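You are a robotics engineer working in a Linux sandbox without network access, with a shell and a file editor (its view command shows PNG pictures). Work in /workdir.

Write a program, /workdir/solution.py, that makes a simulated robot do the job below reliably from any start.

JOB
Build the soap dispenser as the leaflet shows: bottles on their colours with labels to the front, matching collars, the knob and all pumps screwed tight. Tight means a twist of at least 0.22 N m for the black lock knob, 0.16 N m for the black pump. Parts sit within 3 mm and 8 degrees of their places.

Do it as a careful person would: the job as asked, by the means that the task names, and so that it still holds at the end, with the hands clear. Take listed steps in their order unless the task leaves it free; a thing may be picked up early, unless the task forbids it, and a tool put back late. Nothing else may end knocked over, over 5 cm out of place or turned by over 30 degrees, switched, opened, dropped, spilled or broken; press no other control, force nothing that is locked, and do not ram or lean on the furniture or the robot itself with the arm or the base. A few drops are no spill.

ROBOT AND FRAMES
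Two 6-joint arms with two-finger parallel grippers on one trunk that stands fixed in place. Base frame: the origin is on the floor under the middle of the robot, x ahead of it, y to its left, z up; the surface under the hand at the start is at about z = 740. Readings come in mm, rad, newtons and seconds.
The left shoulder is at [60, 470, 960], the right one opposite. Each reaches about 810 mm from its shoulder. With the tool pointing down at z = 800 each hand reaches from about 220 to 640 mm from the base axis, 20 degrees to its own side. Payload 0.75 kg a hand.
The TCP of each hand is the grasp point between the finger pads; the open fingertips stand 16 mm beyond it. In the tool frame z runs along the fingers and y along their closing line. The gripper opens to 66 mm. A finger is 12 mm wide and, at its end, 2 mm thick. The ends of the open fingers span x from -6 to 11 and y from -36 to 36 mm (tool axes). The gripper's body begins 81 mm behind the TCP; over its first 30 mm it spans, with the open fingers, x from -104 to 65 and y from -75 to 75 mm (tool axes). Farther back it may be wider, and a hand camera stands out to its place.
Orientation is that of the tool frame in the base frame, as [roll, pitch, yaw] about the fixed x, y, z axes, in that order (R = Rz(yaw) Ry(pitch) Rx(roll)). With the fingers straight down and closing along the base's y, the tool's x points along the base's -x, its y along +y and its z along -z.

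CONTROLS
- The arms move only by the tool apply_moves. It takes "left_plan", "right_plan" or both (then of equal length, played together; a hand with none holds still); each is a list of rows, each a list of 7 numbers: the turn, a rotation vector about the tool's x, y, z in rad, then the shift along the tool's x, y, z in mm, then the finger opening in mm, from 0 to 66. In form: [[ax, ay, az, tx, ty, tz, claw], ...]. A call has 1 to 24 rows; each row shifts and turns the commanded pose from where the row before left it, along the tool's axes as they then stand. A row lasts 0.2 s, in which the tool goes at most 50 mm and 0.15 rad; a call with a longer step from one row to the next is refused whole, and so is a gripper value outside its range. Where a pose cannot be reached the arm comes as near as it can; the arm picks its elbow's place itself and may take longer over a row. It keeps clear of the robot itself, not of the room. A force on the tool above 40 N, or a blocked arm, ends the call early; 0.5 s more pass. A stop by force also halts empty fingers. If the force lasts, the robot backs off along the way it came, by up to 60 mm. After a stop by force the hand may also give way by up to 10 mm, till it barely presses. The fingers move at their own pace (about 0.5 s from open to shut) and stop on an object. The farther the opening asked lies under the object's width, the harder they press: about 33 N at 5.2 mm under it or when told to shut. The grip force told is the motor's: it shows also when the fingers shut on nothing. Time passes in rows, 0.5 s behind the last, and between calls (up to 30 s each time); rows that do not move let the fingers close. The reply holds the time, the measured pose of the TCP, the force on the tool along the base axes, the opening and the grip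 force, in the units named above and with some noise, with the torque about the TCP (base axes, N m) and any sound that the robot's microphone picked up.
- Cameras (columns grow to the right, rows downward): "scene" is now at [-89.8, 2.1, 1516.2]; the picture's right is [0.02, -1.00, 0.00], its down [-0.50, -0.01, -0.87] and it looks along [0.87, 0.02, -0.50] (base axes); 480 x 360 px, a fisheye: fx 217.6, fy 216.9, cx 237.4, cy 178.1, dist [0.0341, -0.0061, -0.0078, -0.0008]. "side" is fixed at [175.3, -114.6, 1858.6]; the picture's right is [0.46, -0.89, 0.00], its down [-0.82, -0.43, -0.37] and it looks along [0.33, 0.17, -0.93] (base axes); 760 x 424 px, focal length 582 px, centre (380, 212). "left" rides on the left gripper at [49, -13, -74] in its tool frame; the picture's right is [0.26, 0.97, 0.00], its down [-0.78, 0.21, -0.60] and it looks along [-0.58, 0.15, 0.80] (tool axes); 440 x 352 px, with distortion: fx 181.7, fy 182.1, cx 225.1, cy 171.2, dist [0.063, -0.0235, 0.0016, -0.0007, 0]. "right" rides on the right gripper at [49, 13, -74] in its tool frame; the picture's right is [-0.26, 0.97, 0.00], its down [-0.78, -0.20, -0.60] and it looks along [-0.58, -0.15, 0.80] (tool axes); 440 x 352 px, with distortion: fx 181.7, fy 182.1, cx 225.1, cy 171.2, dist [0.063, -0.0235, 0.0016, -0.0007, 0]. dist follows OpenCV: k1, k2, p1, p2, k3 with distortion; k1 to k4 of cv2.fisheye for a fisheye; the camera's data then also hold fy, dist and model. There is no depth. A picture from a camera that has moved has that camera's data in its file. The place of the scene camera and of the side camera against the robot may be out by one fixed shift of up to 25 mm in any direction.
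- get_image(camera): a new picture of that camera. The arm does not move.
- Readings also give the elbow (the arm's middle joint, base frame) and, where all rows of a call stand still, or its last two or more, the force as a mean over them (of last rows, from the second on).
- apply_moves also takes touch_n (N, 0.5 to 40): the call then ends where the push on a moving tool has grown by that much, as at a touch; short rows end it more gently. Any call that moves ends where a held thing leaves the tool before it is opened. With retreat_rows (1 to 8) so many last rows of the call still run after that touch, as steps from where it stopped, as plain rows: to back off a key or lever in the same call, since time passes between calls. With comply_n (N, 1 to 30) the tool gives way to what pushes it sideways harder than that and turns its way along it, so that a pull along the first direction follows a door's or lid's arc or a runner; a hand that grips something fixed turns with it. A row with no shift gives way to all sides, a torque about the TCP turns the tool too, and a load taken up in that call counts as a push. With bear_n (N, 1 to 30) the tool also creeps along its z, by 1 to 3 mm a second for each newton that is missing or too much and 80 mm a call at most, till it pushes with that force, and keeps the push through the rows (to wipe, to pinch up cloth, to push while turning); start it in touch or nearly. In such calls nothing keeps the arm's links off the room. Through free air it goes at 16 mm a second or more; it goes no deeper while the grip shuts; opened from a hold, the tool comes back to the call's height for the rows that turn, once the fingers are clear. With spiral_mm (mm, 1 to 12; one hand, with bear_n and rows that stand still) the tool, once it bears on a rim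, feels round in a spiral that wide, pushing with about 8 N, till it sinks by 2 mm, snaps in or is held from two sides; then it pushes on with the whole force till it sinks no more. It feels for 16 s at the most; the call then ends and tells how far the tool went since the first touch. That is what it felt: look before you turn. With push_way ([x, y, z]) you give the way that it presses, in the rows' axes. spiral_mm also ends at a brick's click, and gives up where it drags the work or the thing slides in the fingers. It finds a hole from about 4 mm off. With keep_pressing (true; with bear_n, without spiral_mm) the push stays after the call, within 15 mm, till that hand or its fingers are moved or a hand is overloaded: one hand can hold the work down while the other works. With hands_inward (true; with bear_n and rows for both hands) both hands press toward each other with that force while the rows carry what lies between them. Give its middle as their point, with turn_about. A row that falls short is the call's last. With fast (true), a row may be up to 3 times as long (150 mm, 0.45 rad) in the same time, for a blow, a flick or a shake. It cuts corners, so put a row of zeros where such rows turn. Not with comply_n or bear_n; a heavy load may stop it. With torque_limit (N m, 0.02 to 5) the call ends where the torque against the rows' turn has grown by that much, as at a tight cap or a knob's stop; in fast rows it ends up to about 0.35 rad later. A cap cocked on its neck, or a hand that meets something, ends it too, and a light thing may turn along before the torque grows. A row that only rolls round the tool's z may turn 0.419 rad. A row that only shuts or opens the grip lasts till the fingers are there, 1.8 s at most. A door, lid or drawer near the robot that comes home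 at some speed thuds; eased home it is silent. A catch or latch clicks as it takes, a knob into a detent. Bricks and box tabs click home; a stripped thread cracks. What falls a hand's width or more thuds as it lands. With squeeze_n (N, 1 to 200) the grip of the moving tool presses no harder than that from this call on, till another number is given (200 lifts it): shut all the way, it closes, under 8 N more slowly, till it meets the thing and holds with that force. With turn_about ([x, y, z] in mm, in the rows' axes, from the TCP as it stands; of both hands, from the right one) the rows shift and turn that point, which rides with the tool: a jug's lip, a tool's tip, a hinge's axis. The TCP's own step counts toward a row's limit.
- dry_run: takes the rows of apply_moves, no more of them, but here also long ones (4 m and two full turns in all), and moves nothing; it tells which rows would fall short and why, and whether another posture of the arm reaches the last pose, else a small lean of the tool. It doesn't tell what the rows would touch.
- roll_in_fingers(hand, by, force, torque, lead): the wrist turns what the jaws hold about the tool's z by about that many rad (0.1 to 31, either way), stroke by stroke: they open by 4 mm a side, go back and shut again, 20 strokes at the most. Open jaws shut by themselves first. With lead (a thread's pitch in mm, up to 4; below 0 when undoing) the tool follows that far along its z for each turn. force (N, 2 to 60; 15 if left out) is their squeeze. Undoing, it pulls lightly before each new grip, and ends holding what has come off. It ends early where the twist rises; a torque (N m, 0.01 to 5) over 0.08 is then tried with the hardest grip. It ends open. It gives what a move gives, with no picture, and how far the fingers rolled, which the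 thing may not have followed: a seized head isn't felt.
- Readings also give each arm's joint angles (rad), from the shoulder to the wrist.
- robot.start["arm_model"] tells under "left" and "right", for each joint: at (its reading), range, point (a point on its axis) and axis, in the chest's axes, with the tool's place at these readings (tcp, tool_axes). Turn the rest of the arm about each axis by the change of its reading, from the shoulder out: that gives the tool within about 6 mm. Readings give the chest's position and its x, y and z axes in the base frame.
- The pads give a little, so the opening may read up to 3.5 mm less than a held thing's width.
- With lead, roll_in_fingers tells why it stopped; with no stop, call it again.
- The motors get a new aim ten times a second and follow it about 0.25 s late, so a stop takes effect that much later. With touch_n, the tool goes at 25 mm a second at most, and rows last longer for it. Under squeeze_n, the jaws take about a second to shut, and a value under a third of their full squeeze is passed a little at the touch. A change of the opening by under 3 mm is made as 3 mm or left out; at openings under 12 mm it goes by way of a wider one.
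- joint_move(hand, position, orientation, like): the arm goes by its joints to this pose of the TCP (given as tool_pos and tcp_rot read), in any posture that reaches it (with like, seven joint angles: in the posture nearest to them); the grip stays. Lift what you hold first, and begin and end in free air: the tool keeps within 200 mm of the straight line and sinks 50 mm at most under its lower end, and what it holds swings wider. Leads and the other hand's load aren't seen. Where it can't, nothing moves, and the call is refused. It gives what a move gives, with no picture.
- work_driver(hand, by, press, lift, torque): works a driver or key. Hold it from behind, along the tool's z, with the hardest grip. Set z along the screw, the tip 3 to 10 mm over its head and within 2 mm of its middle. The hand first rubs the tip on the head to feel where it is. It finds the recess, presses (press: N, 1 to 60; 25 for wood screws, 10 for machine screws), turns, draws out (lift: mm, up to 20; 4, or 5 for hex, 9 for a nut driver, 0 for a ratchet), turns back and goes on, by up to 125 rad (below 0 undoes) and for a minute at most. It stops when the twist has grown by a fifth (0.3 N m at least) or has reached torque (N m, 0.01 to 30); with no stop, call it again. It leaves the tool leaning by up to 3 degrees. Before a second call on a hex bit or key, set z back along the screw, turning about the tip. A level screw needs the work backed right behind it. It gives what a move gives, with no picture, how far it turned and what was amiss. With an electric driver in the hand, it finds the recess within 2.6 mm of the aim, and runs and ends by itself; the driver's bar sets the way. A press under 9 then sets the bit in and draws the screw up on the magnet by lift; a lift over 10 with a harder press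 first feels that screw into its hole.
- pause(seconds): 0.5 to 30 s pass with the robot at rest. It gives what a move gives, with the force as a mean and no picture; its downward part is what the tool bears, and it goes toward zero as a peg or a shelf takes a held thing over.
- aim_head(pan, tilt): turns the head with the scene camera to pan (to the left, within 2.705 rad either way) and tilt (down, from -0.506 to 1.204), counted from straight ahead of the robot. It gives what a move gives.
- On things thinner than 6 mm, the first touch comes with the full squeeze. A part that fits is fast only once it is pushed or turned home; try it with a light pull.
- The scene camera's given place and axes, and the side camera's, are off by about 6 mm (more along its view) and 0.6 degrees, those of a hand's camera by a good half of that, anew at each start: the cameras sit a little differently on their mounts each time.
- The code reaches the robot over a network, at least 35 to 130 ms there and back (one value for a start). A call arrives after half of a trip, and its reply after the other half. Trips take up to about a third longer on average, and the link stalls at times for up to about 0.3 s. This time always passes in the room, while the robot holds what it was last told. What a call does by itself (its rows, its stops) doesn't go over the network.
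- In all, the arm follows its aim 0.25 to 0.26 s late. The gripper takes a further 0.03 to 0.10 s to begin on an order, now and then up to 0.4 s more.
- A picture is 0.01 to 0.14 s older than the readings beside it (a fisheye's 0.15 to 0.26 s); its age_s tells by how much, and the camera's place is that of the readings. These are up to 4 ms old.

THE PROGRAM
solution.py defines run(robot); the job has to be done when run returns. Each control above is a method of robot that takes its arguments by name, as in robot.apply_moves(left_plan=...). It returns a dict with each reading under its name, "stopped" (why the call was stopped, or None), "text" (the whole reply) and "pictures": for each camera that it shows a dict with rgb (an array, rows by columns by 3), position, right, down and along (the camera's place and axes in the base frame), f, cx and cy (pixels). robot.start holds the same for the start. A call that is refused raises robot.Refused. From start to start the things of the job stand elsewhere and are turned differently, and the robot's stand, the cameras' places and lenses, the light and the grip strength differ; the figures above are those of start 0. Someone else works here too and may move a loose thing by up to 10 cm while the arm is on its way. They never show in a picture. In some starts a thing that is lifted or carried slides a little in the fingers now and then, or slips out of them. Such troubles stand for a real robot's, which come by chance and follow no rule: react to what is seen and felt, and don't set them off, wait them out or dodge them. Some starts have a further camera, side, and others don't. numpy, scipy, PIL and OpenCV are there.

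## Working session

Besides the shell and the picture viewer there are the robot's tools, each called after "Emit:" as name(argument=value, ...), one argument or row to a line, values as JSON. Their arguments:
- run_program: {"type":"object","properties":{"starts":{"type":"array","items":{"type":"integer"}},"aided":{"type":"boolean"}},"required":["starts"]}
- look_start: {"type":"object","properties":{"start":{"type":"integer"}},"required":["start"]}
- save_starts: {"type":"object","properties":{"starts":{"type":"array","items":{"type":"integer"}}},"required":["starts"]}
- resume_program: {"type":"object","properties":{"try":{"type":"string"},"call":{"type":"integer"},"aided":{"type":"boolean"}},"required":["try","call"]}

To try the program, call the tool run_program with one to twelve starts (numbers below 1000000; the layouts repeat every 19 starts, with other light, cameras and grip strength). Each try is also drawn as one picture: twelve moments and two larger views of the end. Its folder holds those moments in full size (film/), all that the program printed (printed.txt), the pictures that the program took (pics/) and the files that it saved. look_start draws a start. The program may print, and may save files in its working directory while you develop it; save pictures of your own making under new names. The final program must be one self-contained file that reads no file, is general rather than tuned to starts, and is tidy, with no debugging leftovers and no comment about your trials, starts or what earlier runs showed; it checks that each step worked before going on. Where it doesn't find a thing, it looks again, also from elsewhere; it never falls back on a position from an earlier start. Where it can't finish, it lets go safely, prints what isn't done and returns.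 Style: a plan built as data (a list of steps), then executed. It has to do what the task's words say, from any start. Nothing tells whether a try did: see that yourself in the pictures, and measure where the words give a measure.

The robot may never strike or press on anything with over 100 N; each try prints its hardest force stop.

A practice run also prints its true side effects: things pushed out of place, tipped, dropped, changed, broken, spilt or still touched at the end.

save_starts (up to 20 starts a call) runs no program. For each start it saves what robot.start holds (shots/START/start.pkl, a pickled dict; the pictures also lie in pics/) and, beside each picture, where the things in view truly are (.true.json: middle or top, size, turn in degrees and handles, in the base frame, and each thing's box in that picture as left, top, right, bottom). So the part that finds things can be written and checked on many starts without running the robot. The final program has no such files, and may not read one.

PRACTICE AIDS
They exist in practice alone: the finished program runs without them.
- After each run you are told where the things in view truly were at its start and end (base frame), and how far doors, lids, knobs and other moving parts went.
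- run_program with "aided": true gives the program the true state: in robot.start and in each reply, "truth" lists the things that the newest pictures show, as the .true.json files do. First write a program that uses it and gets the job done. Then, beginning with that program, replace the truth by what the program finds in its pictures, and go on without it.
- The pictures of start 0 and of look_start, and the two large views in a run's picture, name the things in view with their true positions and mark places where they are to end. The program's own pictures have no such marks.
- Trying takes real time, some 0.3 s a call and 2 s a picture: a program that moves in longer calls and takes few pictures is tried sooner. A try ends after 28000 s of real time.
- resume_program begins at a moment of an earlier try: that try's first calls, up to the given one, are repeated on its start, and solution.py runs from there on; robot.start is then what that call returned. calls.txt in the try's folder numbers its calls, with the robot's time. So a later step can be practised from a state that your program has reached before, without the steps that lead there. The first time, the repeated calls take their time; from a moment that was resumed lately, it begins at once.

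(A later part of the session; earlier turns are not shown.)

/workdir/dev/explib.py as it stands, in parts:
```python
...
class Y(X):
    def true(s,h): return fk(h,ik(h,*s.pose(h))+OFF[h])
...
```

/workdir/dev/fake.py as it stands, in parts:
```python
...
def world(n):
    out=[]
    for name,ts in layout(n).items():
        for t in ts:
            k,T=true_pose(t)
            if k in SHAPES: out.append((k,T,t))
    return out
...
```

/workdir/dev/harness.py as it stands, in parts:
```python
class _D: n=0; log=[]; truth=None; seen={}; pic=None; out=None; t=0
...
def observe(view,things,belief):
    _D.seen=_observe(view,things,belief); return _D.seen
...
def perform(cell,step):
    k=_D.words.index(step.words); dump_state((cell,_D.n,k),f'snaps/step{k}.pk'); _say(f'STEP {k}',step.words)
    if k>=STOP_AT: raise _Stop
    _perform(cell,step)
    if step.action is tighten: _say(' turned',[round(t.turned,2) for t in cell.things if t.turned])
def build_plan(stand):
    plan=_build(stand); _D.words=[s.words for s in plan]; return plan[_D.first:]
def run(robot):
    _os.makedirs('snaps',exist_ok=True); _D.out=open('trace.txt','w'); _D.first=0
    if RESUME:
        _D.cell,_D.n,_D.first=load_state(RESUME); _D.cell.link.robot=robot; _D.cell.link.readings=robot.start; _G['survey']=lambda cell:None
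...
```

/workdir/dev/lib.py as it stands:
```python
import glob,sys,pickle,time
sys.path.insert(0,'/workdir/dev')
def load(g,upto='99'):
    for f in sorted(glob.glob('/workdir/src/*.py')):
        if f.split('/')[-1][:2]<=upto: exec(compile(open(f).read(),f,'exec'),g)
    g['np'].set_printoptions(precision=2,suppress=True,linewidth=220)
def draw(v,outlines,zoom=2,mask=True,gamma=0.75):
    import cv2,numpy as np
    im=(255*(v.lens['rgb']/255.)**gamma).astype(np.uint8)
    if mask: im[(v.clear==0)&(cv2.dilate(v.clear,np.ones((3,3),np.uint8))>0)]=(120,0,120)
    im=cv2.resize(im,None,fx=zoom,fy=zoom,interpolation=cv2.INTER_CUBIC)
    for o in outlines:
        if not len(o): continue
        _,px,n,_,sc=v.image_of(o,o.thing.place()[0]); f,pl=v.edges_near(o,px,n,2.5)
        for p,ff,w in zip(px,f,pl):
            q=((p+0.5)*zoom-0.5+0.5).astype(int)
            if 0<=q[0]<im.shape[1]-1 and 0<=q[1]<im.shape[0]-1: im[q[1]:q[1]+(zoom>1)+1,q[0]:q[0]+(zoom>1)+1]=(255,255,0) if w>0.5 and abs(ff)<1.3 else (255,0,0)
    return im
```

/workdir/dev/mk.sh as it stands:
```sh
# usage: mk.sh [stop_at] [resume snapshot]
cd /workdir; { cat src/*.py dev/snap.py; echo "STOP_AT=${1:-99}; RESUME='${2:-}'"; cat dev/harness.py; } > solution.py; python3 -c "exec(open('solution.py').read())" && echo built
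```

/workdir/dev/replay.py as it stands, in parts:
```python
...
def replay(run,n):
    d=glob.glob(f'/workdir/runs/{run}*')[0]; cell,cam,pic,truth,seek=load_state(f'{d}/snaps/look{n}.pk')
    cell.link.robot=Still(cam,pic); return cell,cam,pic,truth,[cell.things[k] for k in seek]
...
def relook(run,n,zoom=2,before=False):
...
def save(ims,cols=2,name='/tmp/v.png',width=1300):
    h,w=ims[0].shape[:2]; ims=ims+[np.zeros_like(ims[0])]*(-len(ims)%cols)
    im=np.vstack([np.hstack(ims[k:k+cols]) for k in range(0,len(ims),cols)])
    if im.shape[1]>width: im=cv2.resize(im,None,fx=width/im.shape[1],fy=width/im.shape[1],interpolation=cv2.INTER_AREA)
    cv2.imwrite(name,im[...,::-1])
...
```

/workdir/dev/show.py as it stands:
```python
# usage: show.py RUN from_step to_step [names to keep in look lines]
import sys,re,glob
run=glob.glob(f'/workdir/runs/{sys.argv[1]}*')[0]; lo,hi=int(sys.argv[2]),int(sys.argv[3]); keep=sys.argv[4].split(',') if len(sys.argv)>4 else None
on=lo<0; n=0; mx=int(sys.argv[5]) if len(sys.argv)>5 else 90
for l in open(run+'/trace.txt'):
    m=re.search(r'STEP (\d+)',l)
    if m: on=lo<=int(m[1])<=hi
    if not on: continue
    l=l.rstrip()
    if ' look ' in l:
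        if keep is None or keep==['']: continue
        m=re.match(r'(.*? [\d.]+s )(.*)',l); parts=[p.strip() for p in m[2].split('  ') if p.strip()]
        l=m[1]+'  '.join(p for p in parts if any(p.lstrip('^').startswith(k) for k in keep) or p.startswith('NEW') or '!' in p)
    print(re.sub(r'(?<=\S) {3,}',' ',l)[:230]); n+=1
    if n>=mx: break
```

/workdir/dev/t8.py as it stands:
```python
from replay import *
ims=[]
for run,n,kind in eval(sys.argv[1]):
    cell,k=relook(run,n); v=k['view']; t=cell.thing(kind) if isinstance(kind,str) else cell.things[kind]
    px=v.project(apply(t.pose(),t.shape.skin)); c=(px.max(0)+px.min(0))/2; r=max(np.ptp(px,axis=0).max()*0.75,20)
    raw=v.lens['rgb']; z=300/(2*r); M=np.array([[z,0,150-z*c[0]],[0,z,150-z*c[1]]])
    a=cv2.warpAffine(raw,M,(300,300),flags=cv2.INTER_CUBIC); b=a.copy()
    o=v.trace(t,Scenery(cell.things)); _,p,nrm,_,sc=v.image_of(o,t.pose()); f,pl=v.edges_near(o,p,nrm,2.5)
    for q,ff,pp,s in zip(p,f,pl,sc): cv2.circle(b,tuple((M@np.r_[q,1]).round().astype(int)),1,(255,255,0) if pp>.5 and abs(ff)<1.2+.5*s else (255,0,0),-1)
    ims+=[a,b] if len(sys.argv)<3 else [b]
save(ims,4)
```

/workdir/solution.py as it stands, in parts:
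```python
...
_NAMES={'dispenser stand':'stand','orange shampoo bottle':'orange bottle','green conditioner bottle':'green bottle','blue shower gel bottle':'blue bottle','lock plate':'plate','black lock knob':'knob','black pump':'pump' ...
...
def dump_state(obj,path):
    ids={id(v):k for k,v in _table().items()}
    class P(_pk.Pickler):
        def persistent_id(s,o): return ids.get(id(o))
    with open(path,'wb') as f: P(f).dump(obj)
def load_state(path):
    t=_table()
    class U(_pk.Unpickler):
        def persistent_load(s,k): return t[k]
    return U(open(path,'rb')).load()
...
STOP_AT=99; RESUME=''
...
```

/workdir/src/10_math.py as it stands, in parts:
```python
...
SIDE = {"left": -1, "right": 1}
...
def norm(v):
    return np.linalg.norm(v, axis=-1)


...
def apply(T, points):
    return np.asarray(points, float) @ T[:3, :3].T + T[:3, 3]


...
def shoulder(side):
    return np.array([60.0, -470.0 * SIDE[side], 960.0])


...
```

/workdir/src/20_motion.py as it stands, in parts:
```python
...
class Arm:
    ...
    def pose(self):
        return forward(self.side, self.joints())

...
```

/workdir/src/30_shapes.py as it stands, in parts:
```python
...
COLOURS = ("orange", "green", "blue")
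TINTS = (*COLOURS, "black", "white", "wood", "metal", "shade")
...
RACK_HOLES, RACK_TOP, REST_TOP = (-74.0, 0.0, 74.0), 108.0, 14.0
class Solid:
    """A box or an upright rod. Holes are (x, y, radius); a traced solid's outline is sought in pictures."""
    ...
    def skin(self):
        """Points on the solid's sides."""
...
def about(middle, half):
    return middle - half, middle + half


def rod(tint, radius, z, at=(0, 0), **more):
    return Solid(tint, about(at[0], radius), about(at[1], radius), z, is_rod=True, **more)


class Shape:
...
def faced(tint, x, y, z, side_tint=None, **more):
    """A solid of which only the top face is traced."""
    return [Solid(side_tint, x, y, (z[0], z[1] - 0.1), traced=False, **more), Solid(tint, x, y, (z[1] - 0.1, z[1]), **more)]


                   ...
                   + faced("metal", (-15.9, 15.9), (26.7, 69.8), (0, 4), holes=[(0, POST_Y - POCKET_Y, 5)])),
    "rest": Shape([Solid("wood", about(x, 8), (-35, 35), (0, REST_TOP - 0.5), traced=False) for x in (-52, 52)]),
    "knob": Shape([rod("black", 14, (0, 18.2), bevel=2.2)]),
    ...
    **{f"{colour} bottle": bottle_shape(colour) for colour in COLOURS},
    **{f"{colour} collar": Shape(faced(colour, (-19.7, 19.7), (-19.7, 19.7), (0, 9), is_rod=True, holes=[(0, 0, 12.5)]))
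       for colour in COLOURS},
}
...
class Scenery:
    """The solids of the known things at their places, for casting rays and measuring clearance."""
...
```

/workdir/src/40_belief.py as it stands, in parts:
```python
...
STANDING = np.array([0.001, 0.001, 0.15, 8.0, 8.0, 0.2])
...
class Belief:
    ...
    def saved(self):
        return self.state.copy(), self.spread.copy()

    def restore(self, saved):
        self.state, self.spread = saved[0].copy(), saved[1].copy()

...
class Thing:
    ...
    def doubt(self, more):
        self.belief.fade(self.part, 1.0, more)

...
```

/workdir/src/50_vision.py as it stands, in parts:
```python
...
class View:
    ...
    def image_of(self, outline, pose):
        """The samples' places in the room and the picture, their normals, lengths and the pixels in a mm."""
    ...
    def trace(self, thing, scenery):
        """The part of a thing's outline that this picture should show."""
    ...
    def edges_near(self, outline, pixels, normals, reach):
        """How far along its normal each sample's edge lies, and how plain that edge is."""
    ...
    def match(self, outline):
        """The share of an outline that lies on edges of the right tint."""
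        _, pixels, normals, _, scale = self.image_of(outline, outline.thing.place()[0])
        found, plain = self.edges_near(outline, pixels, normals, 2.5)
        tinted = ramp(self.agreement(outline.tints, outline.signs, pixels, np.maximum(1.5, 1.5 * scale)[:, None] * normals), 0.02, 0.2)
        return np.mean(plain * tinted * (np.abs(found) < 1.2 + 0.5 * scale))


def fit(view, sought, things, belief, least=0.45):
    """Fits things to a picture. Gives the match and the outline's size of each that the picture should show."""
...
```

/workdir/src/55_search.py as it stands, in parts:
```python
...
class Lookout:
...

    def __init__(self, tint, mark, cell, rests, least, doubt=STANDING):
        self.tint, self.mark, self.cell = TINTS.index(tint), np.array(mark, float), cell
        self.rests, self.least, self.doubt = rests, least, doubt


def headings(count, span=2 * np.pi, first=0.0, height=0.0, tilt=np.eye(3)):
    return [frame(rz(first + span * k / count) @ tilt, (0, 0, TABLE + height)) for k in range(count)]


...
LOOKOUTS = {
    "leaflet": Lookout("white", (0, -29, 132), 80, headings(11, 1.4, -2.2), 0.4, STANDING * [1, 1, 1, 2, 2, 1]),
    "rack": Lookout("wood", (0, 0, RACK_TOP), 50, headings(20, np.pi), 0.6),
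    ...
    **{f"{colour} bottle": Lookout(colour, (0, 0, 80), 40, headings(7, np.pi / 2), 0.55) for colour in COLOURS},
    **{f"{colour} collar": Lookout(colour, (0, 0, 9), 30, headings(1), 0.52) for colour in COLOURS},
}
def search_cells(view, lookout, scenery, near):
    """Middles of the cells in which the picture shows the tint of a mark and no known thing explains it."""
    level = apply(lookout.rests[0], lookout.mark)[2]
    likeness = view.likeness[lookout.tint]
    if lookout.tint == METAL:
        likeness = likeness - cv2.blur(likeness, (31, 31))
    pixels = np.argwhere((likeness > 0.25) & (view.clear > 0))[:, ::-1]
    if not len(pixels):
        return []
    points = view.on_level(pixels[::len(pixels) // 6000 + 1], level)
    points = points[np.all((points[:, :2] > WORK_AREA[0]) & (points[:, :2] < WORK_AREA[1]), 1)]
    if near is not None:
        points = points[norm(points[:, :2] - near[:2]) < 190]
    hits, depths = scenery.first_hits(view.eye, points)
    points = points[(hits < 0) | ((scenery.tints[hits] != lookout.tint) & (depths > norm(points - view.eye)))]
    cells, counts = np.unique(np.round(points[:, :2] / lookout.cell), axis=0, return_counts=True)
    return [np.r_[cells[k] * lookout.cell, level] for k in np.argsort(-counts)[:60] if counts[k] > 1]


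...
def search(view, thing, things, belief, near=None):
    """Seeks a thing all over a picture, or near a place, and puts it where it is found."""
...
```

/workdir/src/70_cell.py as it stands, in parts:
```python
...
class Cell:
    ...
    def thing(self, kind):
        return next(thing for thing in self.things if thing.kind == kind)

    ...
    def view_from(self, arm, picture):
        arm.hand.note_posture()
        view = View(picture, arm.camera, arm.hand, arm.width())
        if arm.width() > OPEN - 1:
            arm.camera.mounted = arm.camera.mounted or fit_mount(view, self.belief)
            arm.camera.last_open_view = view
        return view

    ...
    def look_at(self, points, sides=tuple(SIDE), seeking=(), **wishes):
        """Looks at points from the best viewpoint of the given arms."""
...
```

View /tmp/v.png

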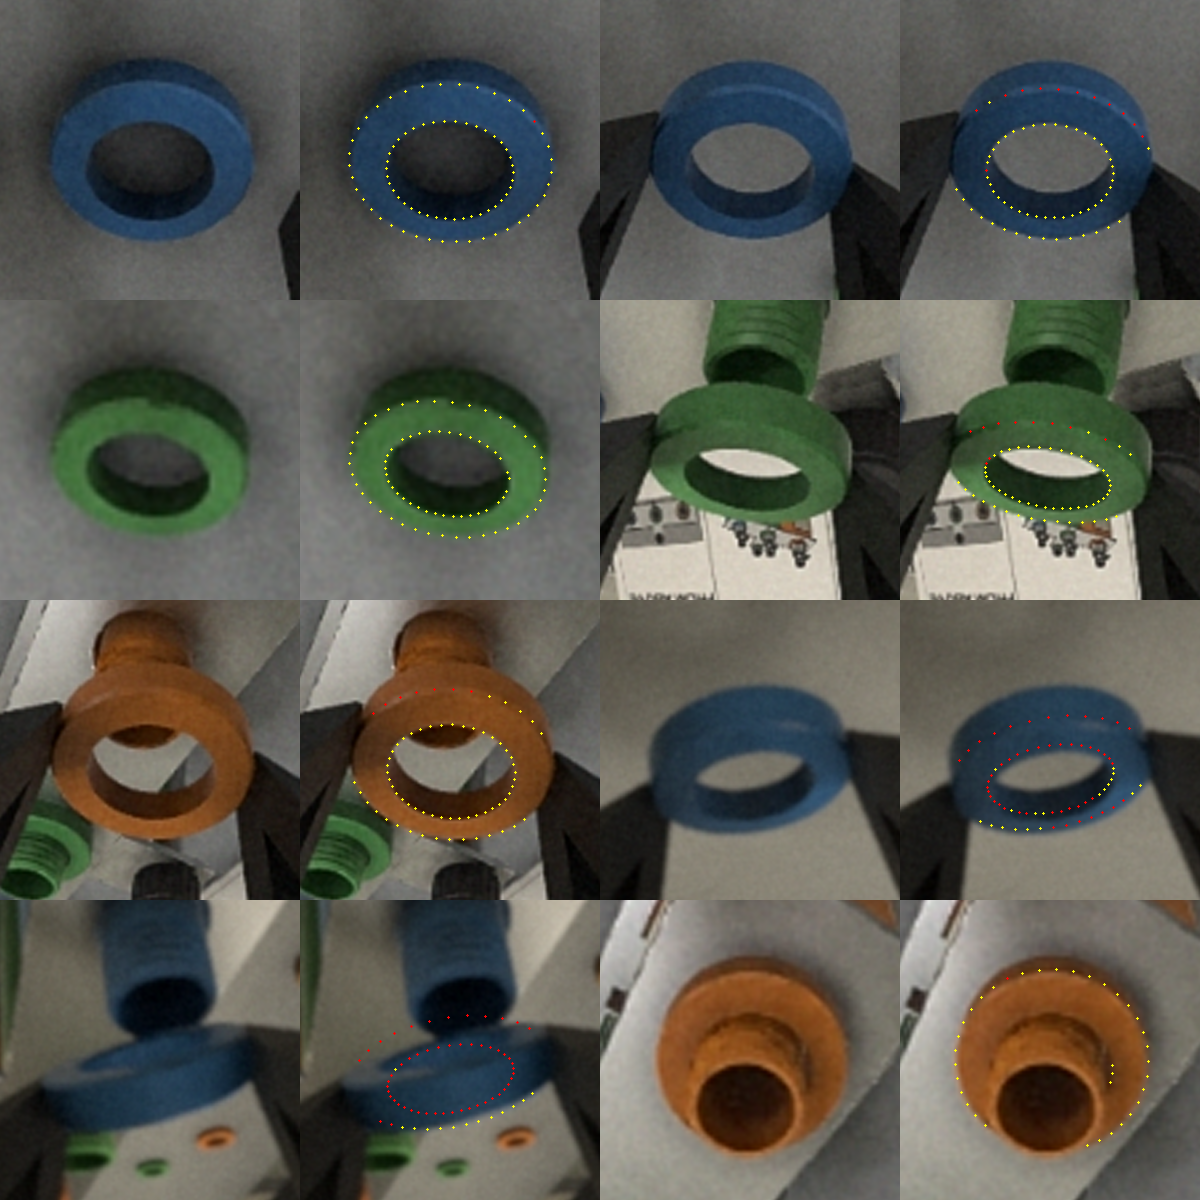

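```bash
cd /workdir/dev; python3 replay.py 028_start7:421 028_start7:431 028_start7:437 028_start7:442 | cut -c1-200; python3 show.py 028_start7 6 6 blco 40 | cut -c1-150; python3 - <<'E'
import pickle
L=pickle.load(open('/workdir/runs/028_start7/calls.pk','rb'))
for n,c,w,a,r in L:
    if n in(421,437,442): print(n,[(t['name'],t['centre'],t['yaw'],t['tilt'],t['size']) for t in r['truth'] if 'rest' in t['name'] or 'blue collar' in t['name']])
E
```

```text
028_start7 421 0.4s orco 0.80/10 (-2,2,0|-0)  grco 0.50/38 (-1,1,0|-0)  blco 0.64/80 (-1,2,1|-0)
028_start7 431 0.2s rack 0.97/40 (-3,2,0|-0)  stan 0.99/13 (-5,2,0|-4)  ^blco 0.66/68 (-2,2,-0|-0)
028_start7 437 0.6s rack 0.84/119 (-2,-0,0|-2)  orbo 0.90/39 (3,1,-0|-2)  grbo 0.89/9 (-2,1,-0|-2)  stan 0.49/43 (-4,0,0|-3)  blco 0.65/80 (1,2,-2|0 t0:8)  pump 0.55/20 (-4,-2,0|3)
028_start7 442 1.0s rack 0.81/200 (-3,-1,0|-0)  orbo 0.63/45 (-0,2,-0|0)  grbo 0.81/69 (-1,-0,-0|-0)  blbo 0.94/122 (-3,1,-0|0)  stan 0.84/51 (-3,0,0|-0)  plat 0.56/67 (-2,1,0|-1)  blco 0.74/80 (-2,1,
#417 t701 STEP 6 put the blue collar on its bottle
#417 t701  plan blue collar left cost 4.9 lean 0.20 via [320. 0.]
#421 t725 look l take 0.5s blco 0.64/80 (-1,2,1|-0)
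#423 t727 look l take 0.5s blco 0.64/80 (-1,2,1|0)
#425 t729 settle [2] True off 0.7 5mrad z -0.3 q3 1.90
#426 t730 grip [1] 0 -> 38.2 F(-1,2,1) grip 24.5
#428 t732 look l take 0.4s ^blco 0.55/68 (-1,2,0|0)
#428 t732  plan blue collar left cost 5.5 lean 0.22 via [320. 0.]
#431 t747 look l put 0.2s ^blco 0.66/68 (-2,2,-0|-0)
#435 t752 grip [1] 60 -> 60.1 F(2,-4,2) grip 0.1
#437 t754 look l put>confirm 0.7s blco 0.65/80 (1,2,-2|0 t0:8)
#437 t754 put [9] off (-0.9,-4.2,0.0) turn (0.0,-0.0,-0.3)
#437 t754  plan blue collar right cost 0.9 lean 0.00
#442 t768 look r take 1.3s blco 0.74/80 (-2,1,-2|0 t0:8)
#444 t772 look r take 0.3s blco 0.61/80 (-2,1,-2|-0 t0:8)
#446 t774 settle [2] True off 0.9 9mrad z 0.2 q3 1.15
#447 t775 grip [1] 0 -> 38.5 F(0,2,1) grip 24.6
#449 t777 look r take 0.4s ^blco 0.48/69 (-4,1,-3|-0 t2:11)
#449 t777  plan blue collar right cost 0.0 lean -0.02
#452 t784 look r put 0.9s ^blco 0.48/67 (-3,0,0|-0 t2:8)
#454 t787 settle [2] True off 1.5 10mrad z 4.9 q3 1.20
#455 t787 look r put>aim 1.1s ^blco 0.46/65 (-2,0,1|-0 t1:6)
#461 t794 settle [6] False off 0.7 2mrad z 4.1 q3 1.21
#462 t795 lower [1] True (1.5,-0.5,-7.0) F(-4,-5,16) w 38.2
#466 t801 grip [1] 60 -> 59.8 F(-5,-4,6) grip 0.1
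#468 t802 look r put>confirm 0.4s blco 0.86/40 (-3,-0,1|0)
#468 t802 put [19] off (0.2,-1.0,1.1) turn (0.5,0.1,-0.0)
421 [('blue collar', [348.0, 220.0, 744.0], -93.0, 0, [40.0, 40.0, 9.0]), ('oak plate rest', [304.0, 0.0, 747.0], -100.0, 0, [120.0, 70.0, 14.0])]
437 [('blue collar', [320.0, 2.0, 747.0], 86.0, 8, [40.0, 40.0, 9.0]), ('oak plate rest', [296.0, 4.0, 747.0], -100.0, 0, [120.0, 70.0, 14.0])]
442 [('blue collar', [320.0, 2.0, 747.0], 86.0, 8, [40.0, 40.0, 9.0]), ('oak plate rest', [296.0, 4.0, 747.0], -100.0, 0, [120.0, 70.0, 14.0])]
```

View /tmp/v.png

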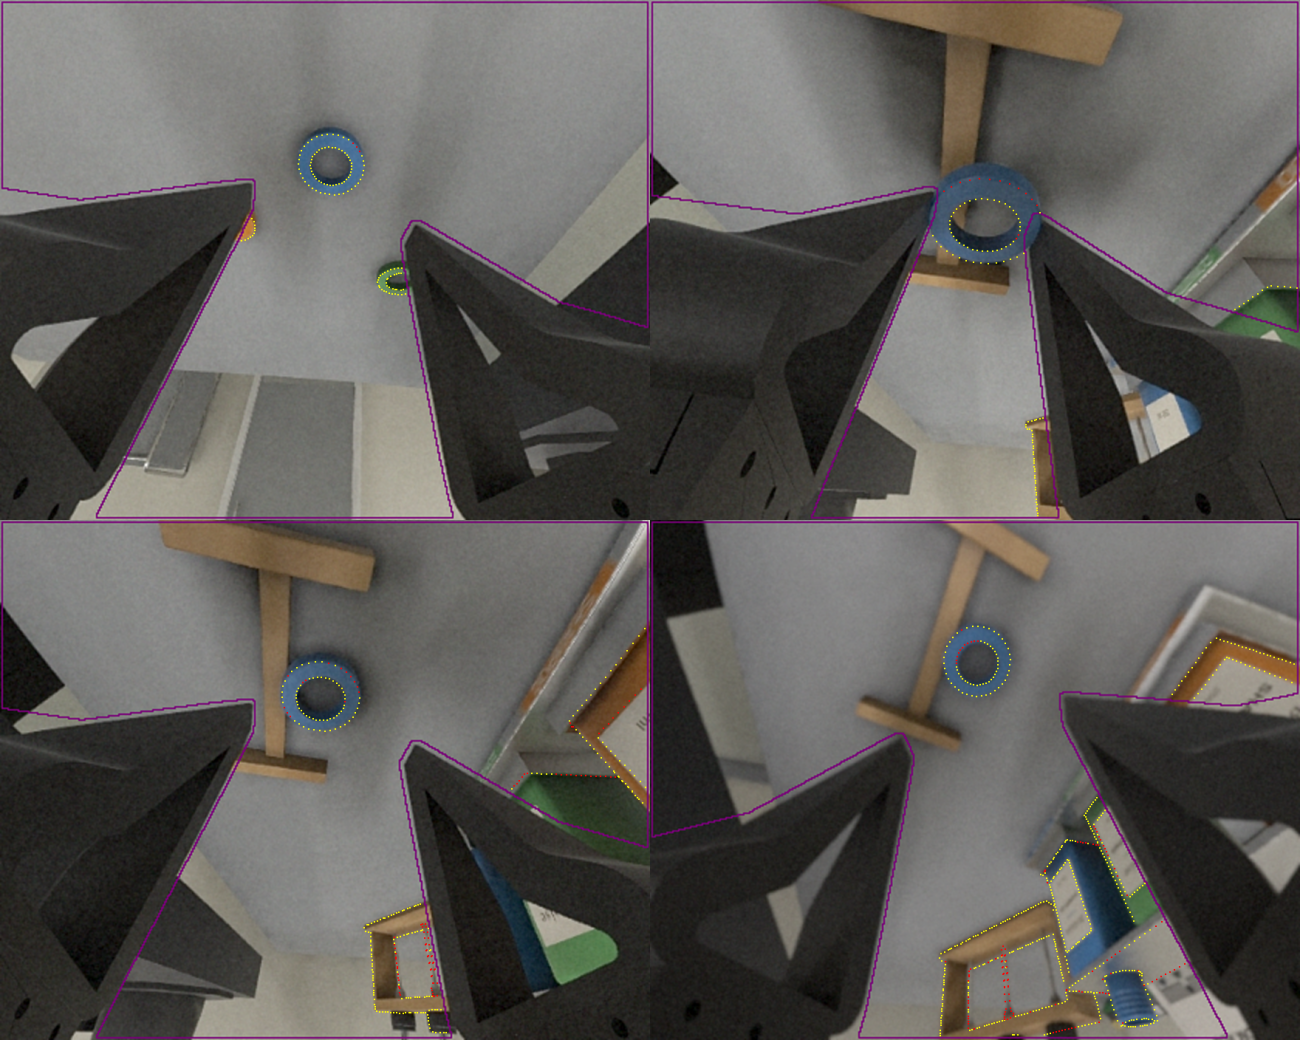

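```bash
cd /workdir; python3 - <<'E'
import re
p='src/30_shapes.py'; s=open(p).read()
s=s.replace('''    "rest": Shape([Solid("wood", about(x, 8), (-35, 35), (0, REST_TOP - 0.5), traced=False) for x in (-52, 52)]),''','''    "rest": Shape([*(Solid("wood", about(x, 8), (-35, 35), (0, REST_TOP - 0.5), traced=False) for x in (-52, 52)),
                   Solid("wood", (-44, 44), (-12, 12), (0, 8), traced=False)]),''')
s=s.replace('''    **{f"{colour} collar": Shape(faced(colour, (-19.7, 19.7), (-19.7, 19.7), (0, 9), is_rod=True, holes=[(0, 0, 12.5)]))
       for colour in COLOURS},''','''    **{f"{colour} collar": Shape([rod(colour, 19.7, (0, 9), holes=[(0, 0, 12.5)])]) for colour in COLOURS},''')
open(p,'w').write(s)
E
cd dev; python3 t8.py "[('028_start7',423,'blue collar'),('028_start7',428,'blue collar'),('028_start7',472,'green collar'),('028_start7',485,'green collar'),('028_start7',516,'orange collar'),('028_start5',302,'blue collar'),('028_start5',308,'blue collar'),('028_start7',526,'orange collar'),('028_start7',421,'green collar'),('028_start5',302,'orange collar'),('028_start7',480,'green collar'),('028_start7',455,'blue collar')]" x | sed -E 's/ +(orbo|grbo|blbo|stan|plat|knob|rack|pump) [0-9.]+\/[0-9]+( \([^)]*\))?//g' | cut -c1-160
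python3 - <<'E'
import json,glob,collections
c=collections.Counter()
for f in glob.glob('/workdir/shots/*/pics/*.true.json'):
    d=json.load(open(f)); d=d if isinstance(d,list) else d.get('things',d)
    for t in d: c[t['name']]+=1
print(c)
E
```

```text
028_start7 423 0.1s orco 1.00/10 (-2,2,0|0)  grco 1.00/19 (-1,1,0|-0)  blco 0.96/83 (-1,2,1|-0)
028_start7 428 0.1s orco 0.92/12 (-2,2,0|-0)  ^blco 0.92/67 (-1,2,-0|0)
028_start7 472 0.1s orco 0.98/44 (-3,2,0|0)  grco 0.93/75 (-2,1,0|0)
028_start7 485 0.7s  ^grco 0.80/51 (-2,1,-0|-0)  blco 0.99/28 (-3,-0,-0|0)
028_start7 516 0.4s  ^orco 0.93/60 (-2,-1,-1|0)  grco 0.86/19 (-2,2,-0|0)  blco 0.85/13 (-2,1,-0|-0)
028_start5 302 0.2s orco 0.97/66 (8,-2,0|-0)  ^blco 0.71/56 (8,-2,-1|0)
028_start5 308 0.3s  ^blco 0.86/58 (8,-3,-2|0 t2:1)
028_start7 526 0.5s  orco 0.92/38 (-1,-1,0|-0)  grco 0.72/37 (-2,1,-0|0)  blco 0.90/32 (-2,0,-1|-0)
028_start7 421 0.1s orco 1.00/12 (-2,2,0|0)  grco 0.76/37 (-1,1,0|0)  blco 0.86/85 (-1,2,0|0)
028_start5 302 0.1s orco 0.97/66 (8,-2,0|-0)  ^blco 0.71/56 (8,-2,-1|0)
028_start7 480 0.1s ^grco 0.89/52 (-1,3,-1|0 t2:1)
028_start7 455 1.0s  orco 0.46/10 (-3,2,0|0)  ^blco 0.58/65 (-2,1,0|-0 t1:6)
Counter({'black pump': 468, 'dispenser stand': 156, 'orange shampoo bottle': 156, 'green conditioner bottle': 156, 'blue shower gel bottle': 156, 'lock plate': 156, 'orange collar': 156, 'green collar': 156, 'blue collar': 156, 'black lock knob': 156, 'oak plate rest': 156, 'oak pump rack': 128, 'leaflet': 88})
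```

View /tmp/v.png

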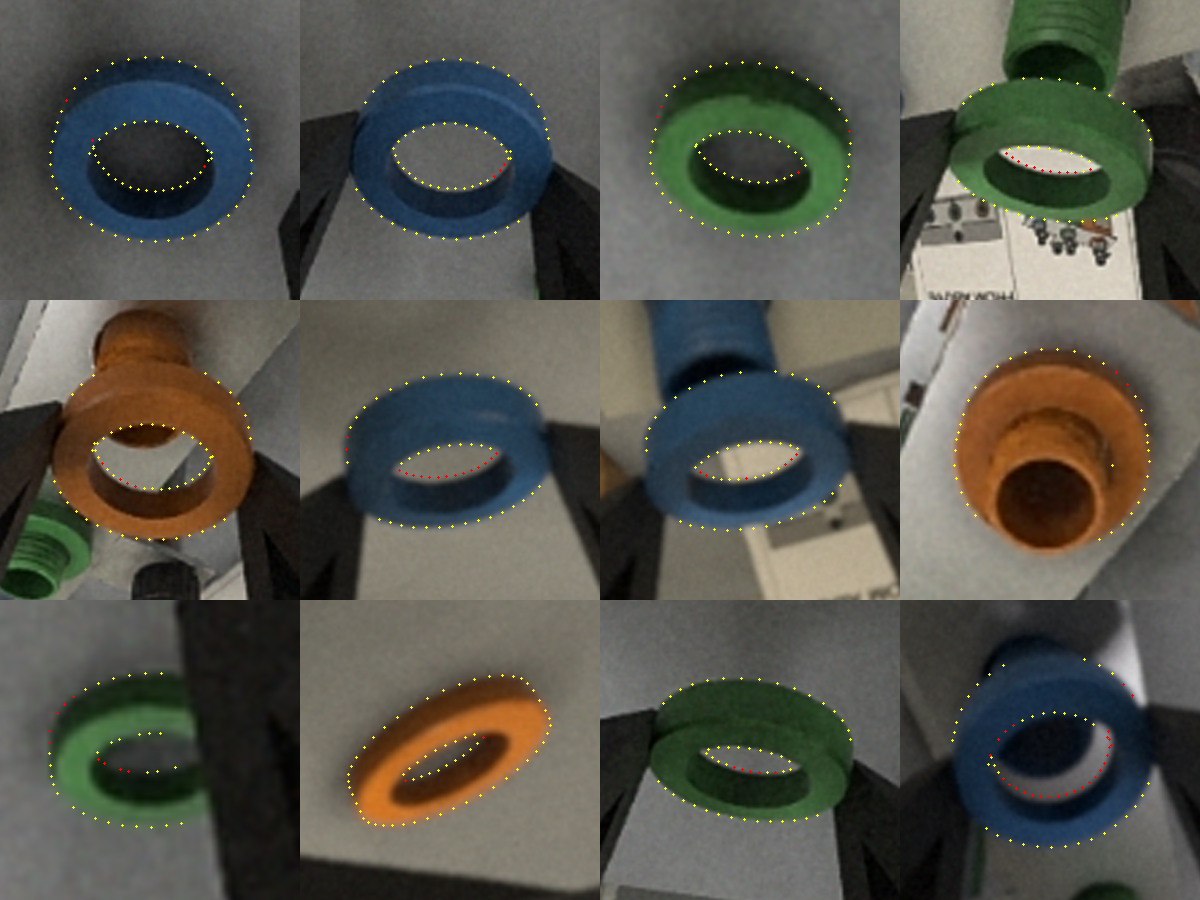

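```bash
cd /workdir/dev; cat > t9.py <<'E'
from replay import *
import itertools,io,contextlib
looks=[('028_start7',423,'blue collar'),('028_start7',428,'blue collar'),('028_start7',474,'green collar'),('028_start7',480,'green collar'),('028_start7',508,'orange collar'),('028_start7',512,'orange collar'),('028_start5',302,'blue collar'),('028_start7',482,'green collar'),('028_start5',304,'blue collar')]
data=[]
for run,n,kind in looks:
    with contextlib.redirect_stdout(io.StringIO()): cell,k=relook(run,n)
    data.append((cell,k['view'],cell.thing(kind),cell.belief.saved()))
for R,r,h,b in [(19.7,12.5,9,0),(19.7,12.8,9,0),(19.8,12.8,8.7,0),(19.8,13,9,0),(20,12.8,9,1),(20,13,9,1),(19.9,12.8,8.6,0.8),(19.7,12.6,8.4,0),(19.9,13.2,9,0.8)]:
    res=[];cl=[[],[],[],[]]
    for cell,v,t,sv in data:
        cell.belief.restore(sv); t.shape=Shape([rod(t.kind.split()[0],R,(0,h),holes=[(0,0,r)],bevel=b)]); t.doubt(np.array([0,0,0,1,1,1.]))
        fit(v,[t],cell.things,cell.belief); o=v.trace(t,Scenery(cell.things)); _,p,nrm,_,sc=v.image_of(o,t.pose()); f,pl=v.edges_near(o,p,nrm,3)
        e=f/sc; ok=pl>.5; res.append(np.sqrt(np.mean(np.minimum(e[ok]**2,1))))
        c=2*(norm(o.points[:,:2])<16)+(o.points[:,2]<4)
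        for j in range(4): cl[j]+=list(e[ok&(c==j)])
    print(R,r,h,b,np.round(res,2),round(np.mean(res),3),'out top,bot; in top,bot',[round(np.median(x),2) for x in cl])
E
python3 t9.py
```

```text
19.7 12.5 9 0 [0.35 0.36 0.35 0.27 0.3  0.3  0.22 0.19 0.39] 0.305 out top,bot; in top,bot [np.float64(-0.16), np.float64(0.03), np.float64(0.01), np.float64(-0.52)]
19.7 12.8 9 0 [0.36 0.3  0.32 0.25 0.28 0.25 0.21 0.19 0.32] 0.276 out top,bot; in top,bot [np.float64(-0.18), np.float64(0.07), np.float64(0.13), np.float64(-0.28)]
19.8 12.8 8.7 0 [0.36 0.26 0.31 0.19 0.27 0.24 0.25 0.16 0.27] 0.257 out top,bot; in top,bot [np.float64(-0.15), np.float64(0.11), np.float64(0.19), np.float64(-0.19)]
19.8 13 9 0 [0.38 0.31 0.32 0.21 0.3  0.26 0.26 0.18 0.29] 0.28 out top,bot; in top,bot [np.float64(-0.2), np.float64(0.07), np.float64(0.22), np.float64(-0.17)]
20 12.8 9 1 [0.35 0.28 0.3  0.21 0.28 0.25 0.25 0.15 0.28] 0.262 out top,bot; in top,bot [np.float64(-0.12), np.float64(0.12), np.float64(0.11), np.float64(-0.22)]
20 13 9 1 [0.37 0.32 0.32 0.18 0.32 0.28 0.24 0.16 0.26] 0.273 out top,bot; in top,bot [np.float64(-0.1), np.float64(0.15), np.float64(0.24), np.float64(-0.12)]
19.9 12.8 8.6 0.8 [0.34 0.28 0.33 0.19 0.29 0.23 0.3  0.16 0.22] 0.259 out top,bot; in top,bot [np.float64(-0.04), np.float64(0.19), np.float64(0.22), np.float64(-0.08)]
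19.7 12.6 8.4 0 [0.33 0.28 0.3  0.19 0.28 0.21 0.24 0.16 0.24] 0.247 out top,bot; in top,bot [np.float64(-0.08), np.float64(0.15), np.float64(0.16), np.float64(-0.2)]
19.9 13.2 9 0.8 [0.42 0.36 0.34 0.19 0.39 0.34 0.28 0.17 0.25] 0.305 out top,bot; in top,bot [np.float64(-0.08), np.float64(0.14), np.float64(0.38), np.float64(-0.02)]
```

```bash
cd /workdir; sed -i 's/Shape(\[rod(colour, 19.7, (0, 9), holes=\[(0, 0, 12.5)\])\])/Shape([rod(colour, 19.8, (0.2, 8.8), holes=[(0, 0, 12.7)])])/' src/30_shapes.py; cd dev; cat > t10.py <<'E'
from replay import *
import glob,io,contextlib,re
g=globals(); TG=try_guess; rec=[]
def tg(*a):
    r=TG(*a); rec.append(r); return r
g['try_guess']=tg
kinds=eval(sys.argv[2])
good=[];bad=[];miss=0
for d in sorted(glob.glob('/workdir/runs/'+sys.argv[1]))[int(sys.argv[3])::2]:
    for l in open(d+'/trace.txt'):
        if 'STEP' in l: break
        m=re.match(r'#(\d+) .*look . survey',l)
        if not m: continue
        cell,cam,pic,truth,seek=load_state(f'{d}/snaps/look{m[1]}.pk'); arm=cell.arms[cam]
        view=cell.view_from(arm,pic); observe(view,cell.things,cell.belief)
        for k in kinds:
            t=cell.thing(k); t.known=False; rec.clear(); search(view,t,cell.things,cell.belief); t.known=False
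            tr=[np.array(x['centre']) for x in truth if _NAMES.get(x['name'],x['name'])==k]
            best=[m_ for m_,T in rec if tr and norm(T[:2,3]-tr[0][:2])<40]; wrong=[(round(m_,2),T[:2,3].round()) for m_,T in rec if not tr or norm(T[:2,3]-tr[0][:2])>=40]
            if best: good.append(round(max(best),2))
            bad+=[(w[0],k[:2],w[1].tolist(),d[-9:],m[1]) for w in wrong if w[0]>0.45]
print('good',[float(x) for x in sorted(good)]); print('bad',sorted(bad)[::-1][:12])
E
for i in 0 1; do timeout 560 python3 t10.py '02[78]_*' "['green collar','blue collar','orange collar']" $i > /tmp/o$i.txt 2>&1 & done; wait; cat /tmp/o0.txt /tmp/o1.txt | sed 's/np.float64//g'
```

```text
Traceback (most recent call last):
  File "/workdir/dev/t10.py", line 18, in <module>
    tr=[np.array(x['centre']) for x in truth if _NAMES.get(x['name'],x['name'])==k]
                                                ^^^^^^
NameError: name '_NAMES' is not defined
Traceback (most recent call last):
  File "/workdir/dev/t10.py", line 18, in <module>
    tr=[np.array(x['centre']) for x in truth if _NAMES.get(x['name'],x['name'])==k]
                                                ^^^^^^
NameError: name '_NAMES' is not defined
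```

```bash
cd /workdir/dev; sed -i 's/^from replay import \*/from replay import *; from replay import _NAMES; import replay as R_/; s/^g=globals(); TG/g=vars(R_); TG/' t10.py; for i in 0 1; do timeout 560 python3 t10.py '02[78]_*' "['green collar','blue collar','orange collar']" $i > /tmp/o$i.txt 2>&1 & done; wait; cat /tmp/o0.txt /tmp/o1.txt | sed 's/np.float64//g'
```

```text
good [0.0, 0.71, 0.84, 0.84, 0.86, 0.87, 0.88, 0.9, 0.9, 0.9, 0.91, 0.91, 0.92, 0.92, 0.93, 0.93, 0.94, 0.94, 0.94, 0.95, 0.95, 0.95, 0.95, 0.95, 0.95, 0.96, 0.96, 0.97, 0.98, 0.98, 0.98, 0.99, 0.99, 0.99, 1.0, 1.0, 1.0, 1.0, 1.0, 1.0, 1.0, 1.0, 1.0, 1.0, 1.0, 1.0, 1.0, 1.0, 1.0, 1.0, 1.0, 1.0, 1.0, 1.0, 1.0, 1.0, 1.0, 1.0, 1.0, 1.0]
bad [((0.94), 'gr', [813.0, -509.0], '28_start5', '10'), ((0.94), 'gr', [811.0, -507.0], '28_start5', '10'), ((0.9), 'gr', [800.0, -598.0], '28_start5', '24'), ((0.89), 'gr', [864.0, -463.0], '27_start0', '21'), ((0.89), 'gr', [801.0, -596.0], '28_start5', '24'), ((0.88), 'gr', [823.0, -492.0], '28_start5', '24'), ((0.87), 'gr', [880.0, -445.0], '27_start0', '10'), ((0.87), 'gr', [864.0, -454.0], '27_start0', '21'), ((0.87), 'gr', [862.0, -549.0], '27_start0', '10'), ((0.81), 'gr', [824.0, -467.0], '28_start5', '6'), ((0.81), 'gr', [816.0, -577.0], '8_start10', '30'), ((0.81), 'gr', [803.0, -575.0], '28_start5', '6')]
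good [0.22, 0.23, 0.5, 0.54, 0.57, 0.79, 0.79, 0.8, 0.81, 0.84, 0.84, 0.84, 0.88, 0.89, 0.9, 0.9, 0.91, 0.91, 0.91, 0.93, 0.93, 0.94, 0.94, 0.95, 0.95, 0.95, 0.95, 0.96, 0.96, 0.97, 0.97, 0.97, 0.98, 0.98, 1.0, 1.0, 1.0, 1.0, 1.0, 1.0, 1.0, 1.0, 1.0, 1.0, 1.0, 1.0, 1.0, 1.0, 1.0, 1.0, 1.0, 1.0, 1.0, 1.0, 1.0, 1.0, 1.0, 1.0]
bad [((0.93), 'gr', [834.0, -539.0], '28_start7', '10'), ((0.93), 'gr', [833.0, -543.0], '28_start7', '10'), ((0.91), 'gr', [795.0, -641.0], '27_start7', '21'), ((0.87), 'gr', [793.0, -628.0], '27_start7', '21'), ((0.85), 'gr', [832.0, -541.0], '27_start7', '10'), ((0.83), 'gr', [793.0, -633.0], '27_start7', '21'), ((0.79), 'gr', [818.0, -617.0], '27_start7', '10'), ((0.79), 'gr', [809.0, -637.0], '27_start7', '10'), ((0.78), 'gr', [810.0, -628.0], '28_start7', '10'), ((0.78), 'gr', [808.0, -627.0], '27_start7', '10'), ((0.77), 'gr', [792.0, -553.0], '28_start7', '21'), ((0.76), 'gr', [816.0, -629.0], '27_start7', '10')]
```

```bash
cd /workdir/dev; python3 - <<'E'
from replay import *
ims=[]
for run,n in [('028_start5',10),('028_start5',6),('027_start0',10),('028_start7',10)]:
    cell,cam,pic,truth,seek=replay(run,n); ims.append(cv2.resize(pic['rgb'],None,fx=1.4,fy=1.4,interpolation=cv2.INTER_CUBIC))
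save(ims,2)
E
```

```text
(no output)
```

View /tmp/v.png

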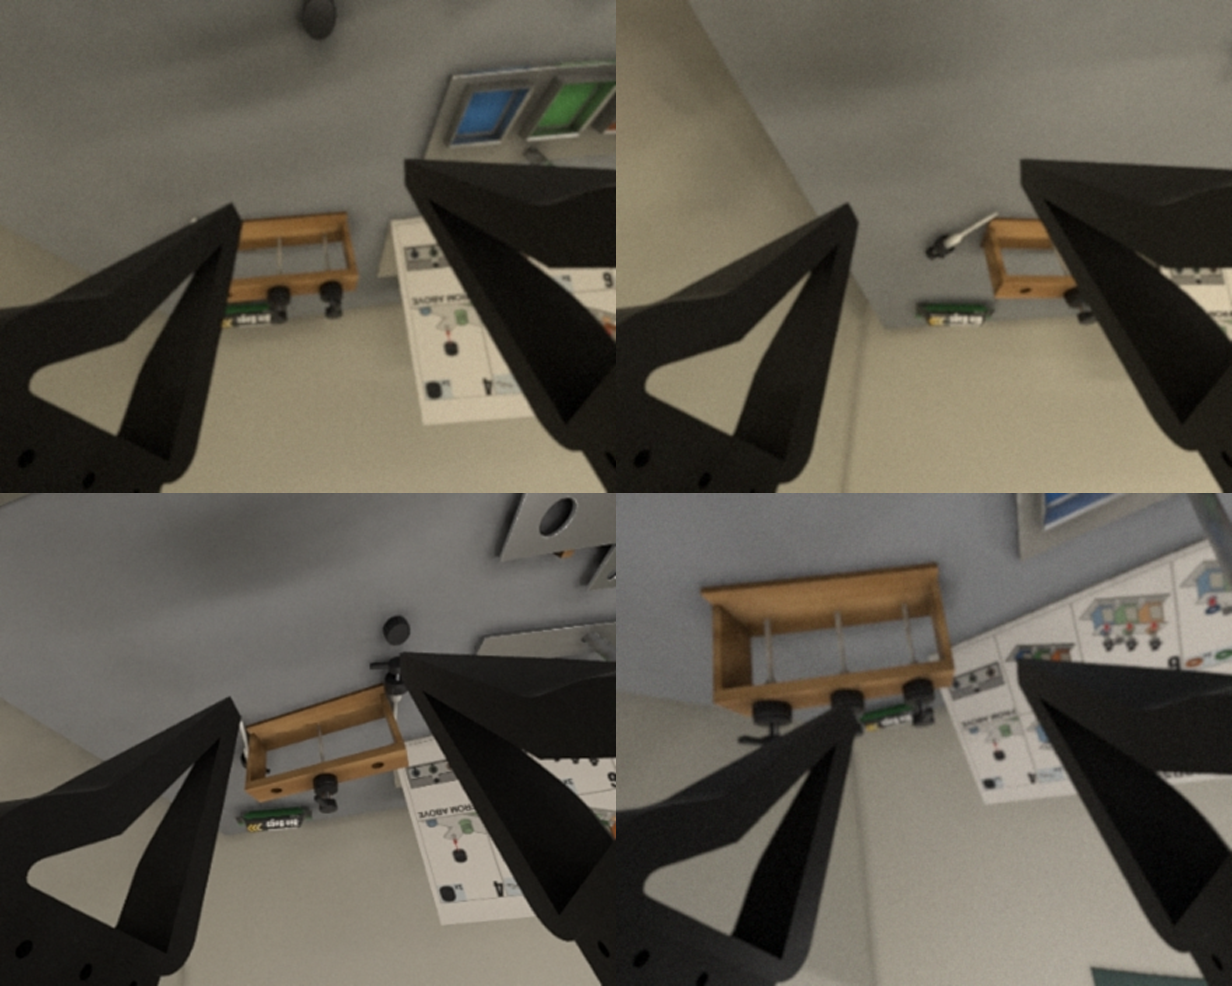

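```bash
cd /workdir; python3 - <<'E'
p='src/55_search.py'; s=open(p).read()
s=s.replace('''    def __init__(self, tint, mark, cell, rests, least, doubt=STANDING):
        self.tint, self.mark, self.cell = TINTS.index(tint), np.array(mark, float), cell
        self.rests, self.least, self.doubt = rests, least, doubt''','''    def __init__(self, tint, mark, cell, rests, least, doubt=STANDING, reach=720):
        self.tint, self.mark, self.cell = TINTS.index(tint), np.array(mark, float), cell
        self.rests, self.least, self.doubt, self.reach = rests, least, doubt, reach''')
s=s.replace("STANDING * [1, 1, 1, 2, 2, 1]),","STANDING * [1, 1, 1, 2, 2, 1], 1100),")
s=s.replace("30, headings(1), 0.52)","30, headings(1), 0.75)")
s=s.replace('''    if near is not None:
        points = points[norm(points[:, :2] - near[:2]) < 190]''','''    points = points[np.min([norm((points - shoulder(side))[:, :2]) for side in SIDE], 0) < lookout.reach]
    if near is not None:
        points = points[norm(points[:, :2] - near[:2]) < 190]''')
open(p,'w').write(s)
p='dev/harness.py'; s=open(p).read()
s=s.replace("    if k>=STOP_AT: raise _Stop\n","""    if k>=STOP_AT:
        if STOP_AT==0:
            for t in cell.things:
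                if t.kind=='pump' and t.carrier is None:
                    for yaw in (0.0,1.0,-1.0): cell.look_at(apply(t.pose(),t.shape.skin[::7]),['right'],yaw=yaw,distances=(130,170))
            dump_state((cell,_D.n,k),'snaps/world.pk')
        raise _Stop
""")
open(p,'w').write(s)
E
bash dev/mk.sh 0
```

```text
built
```

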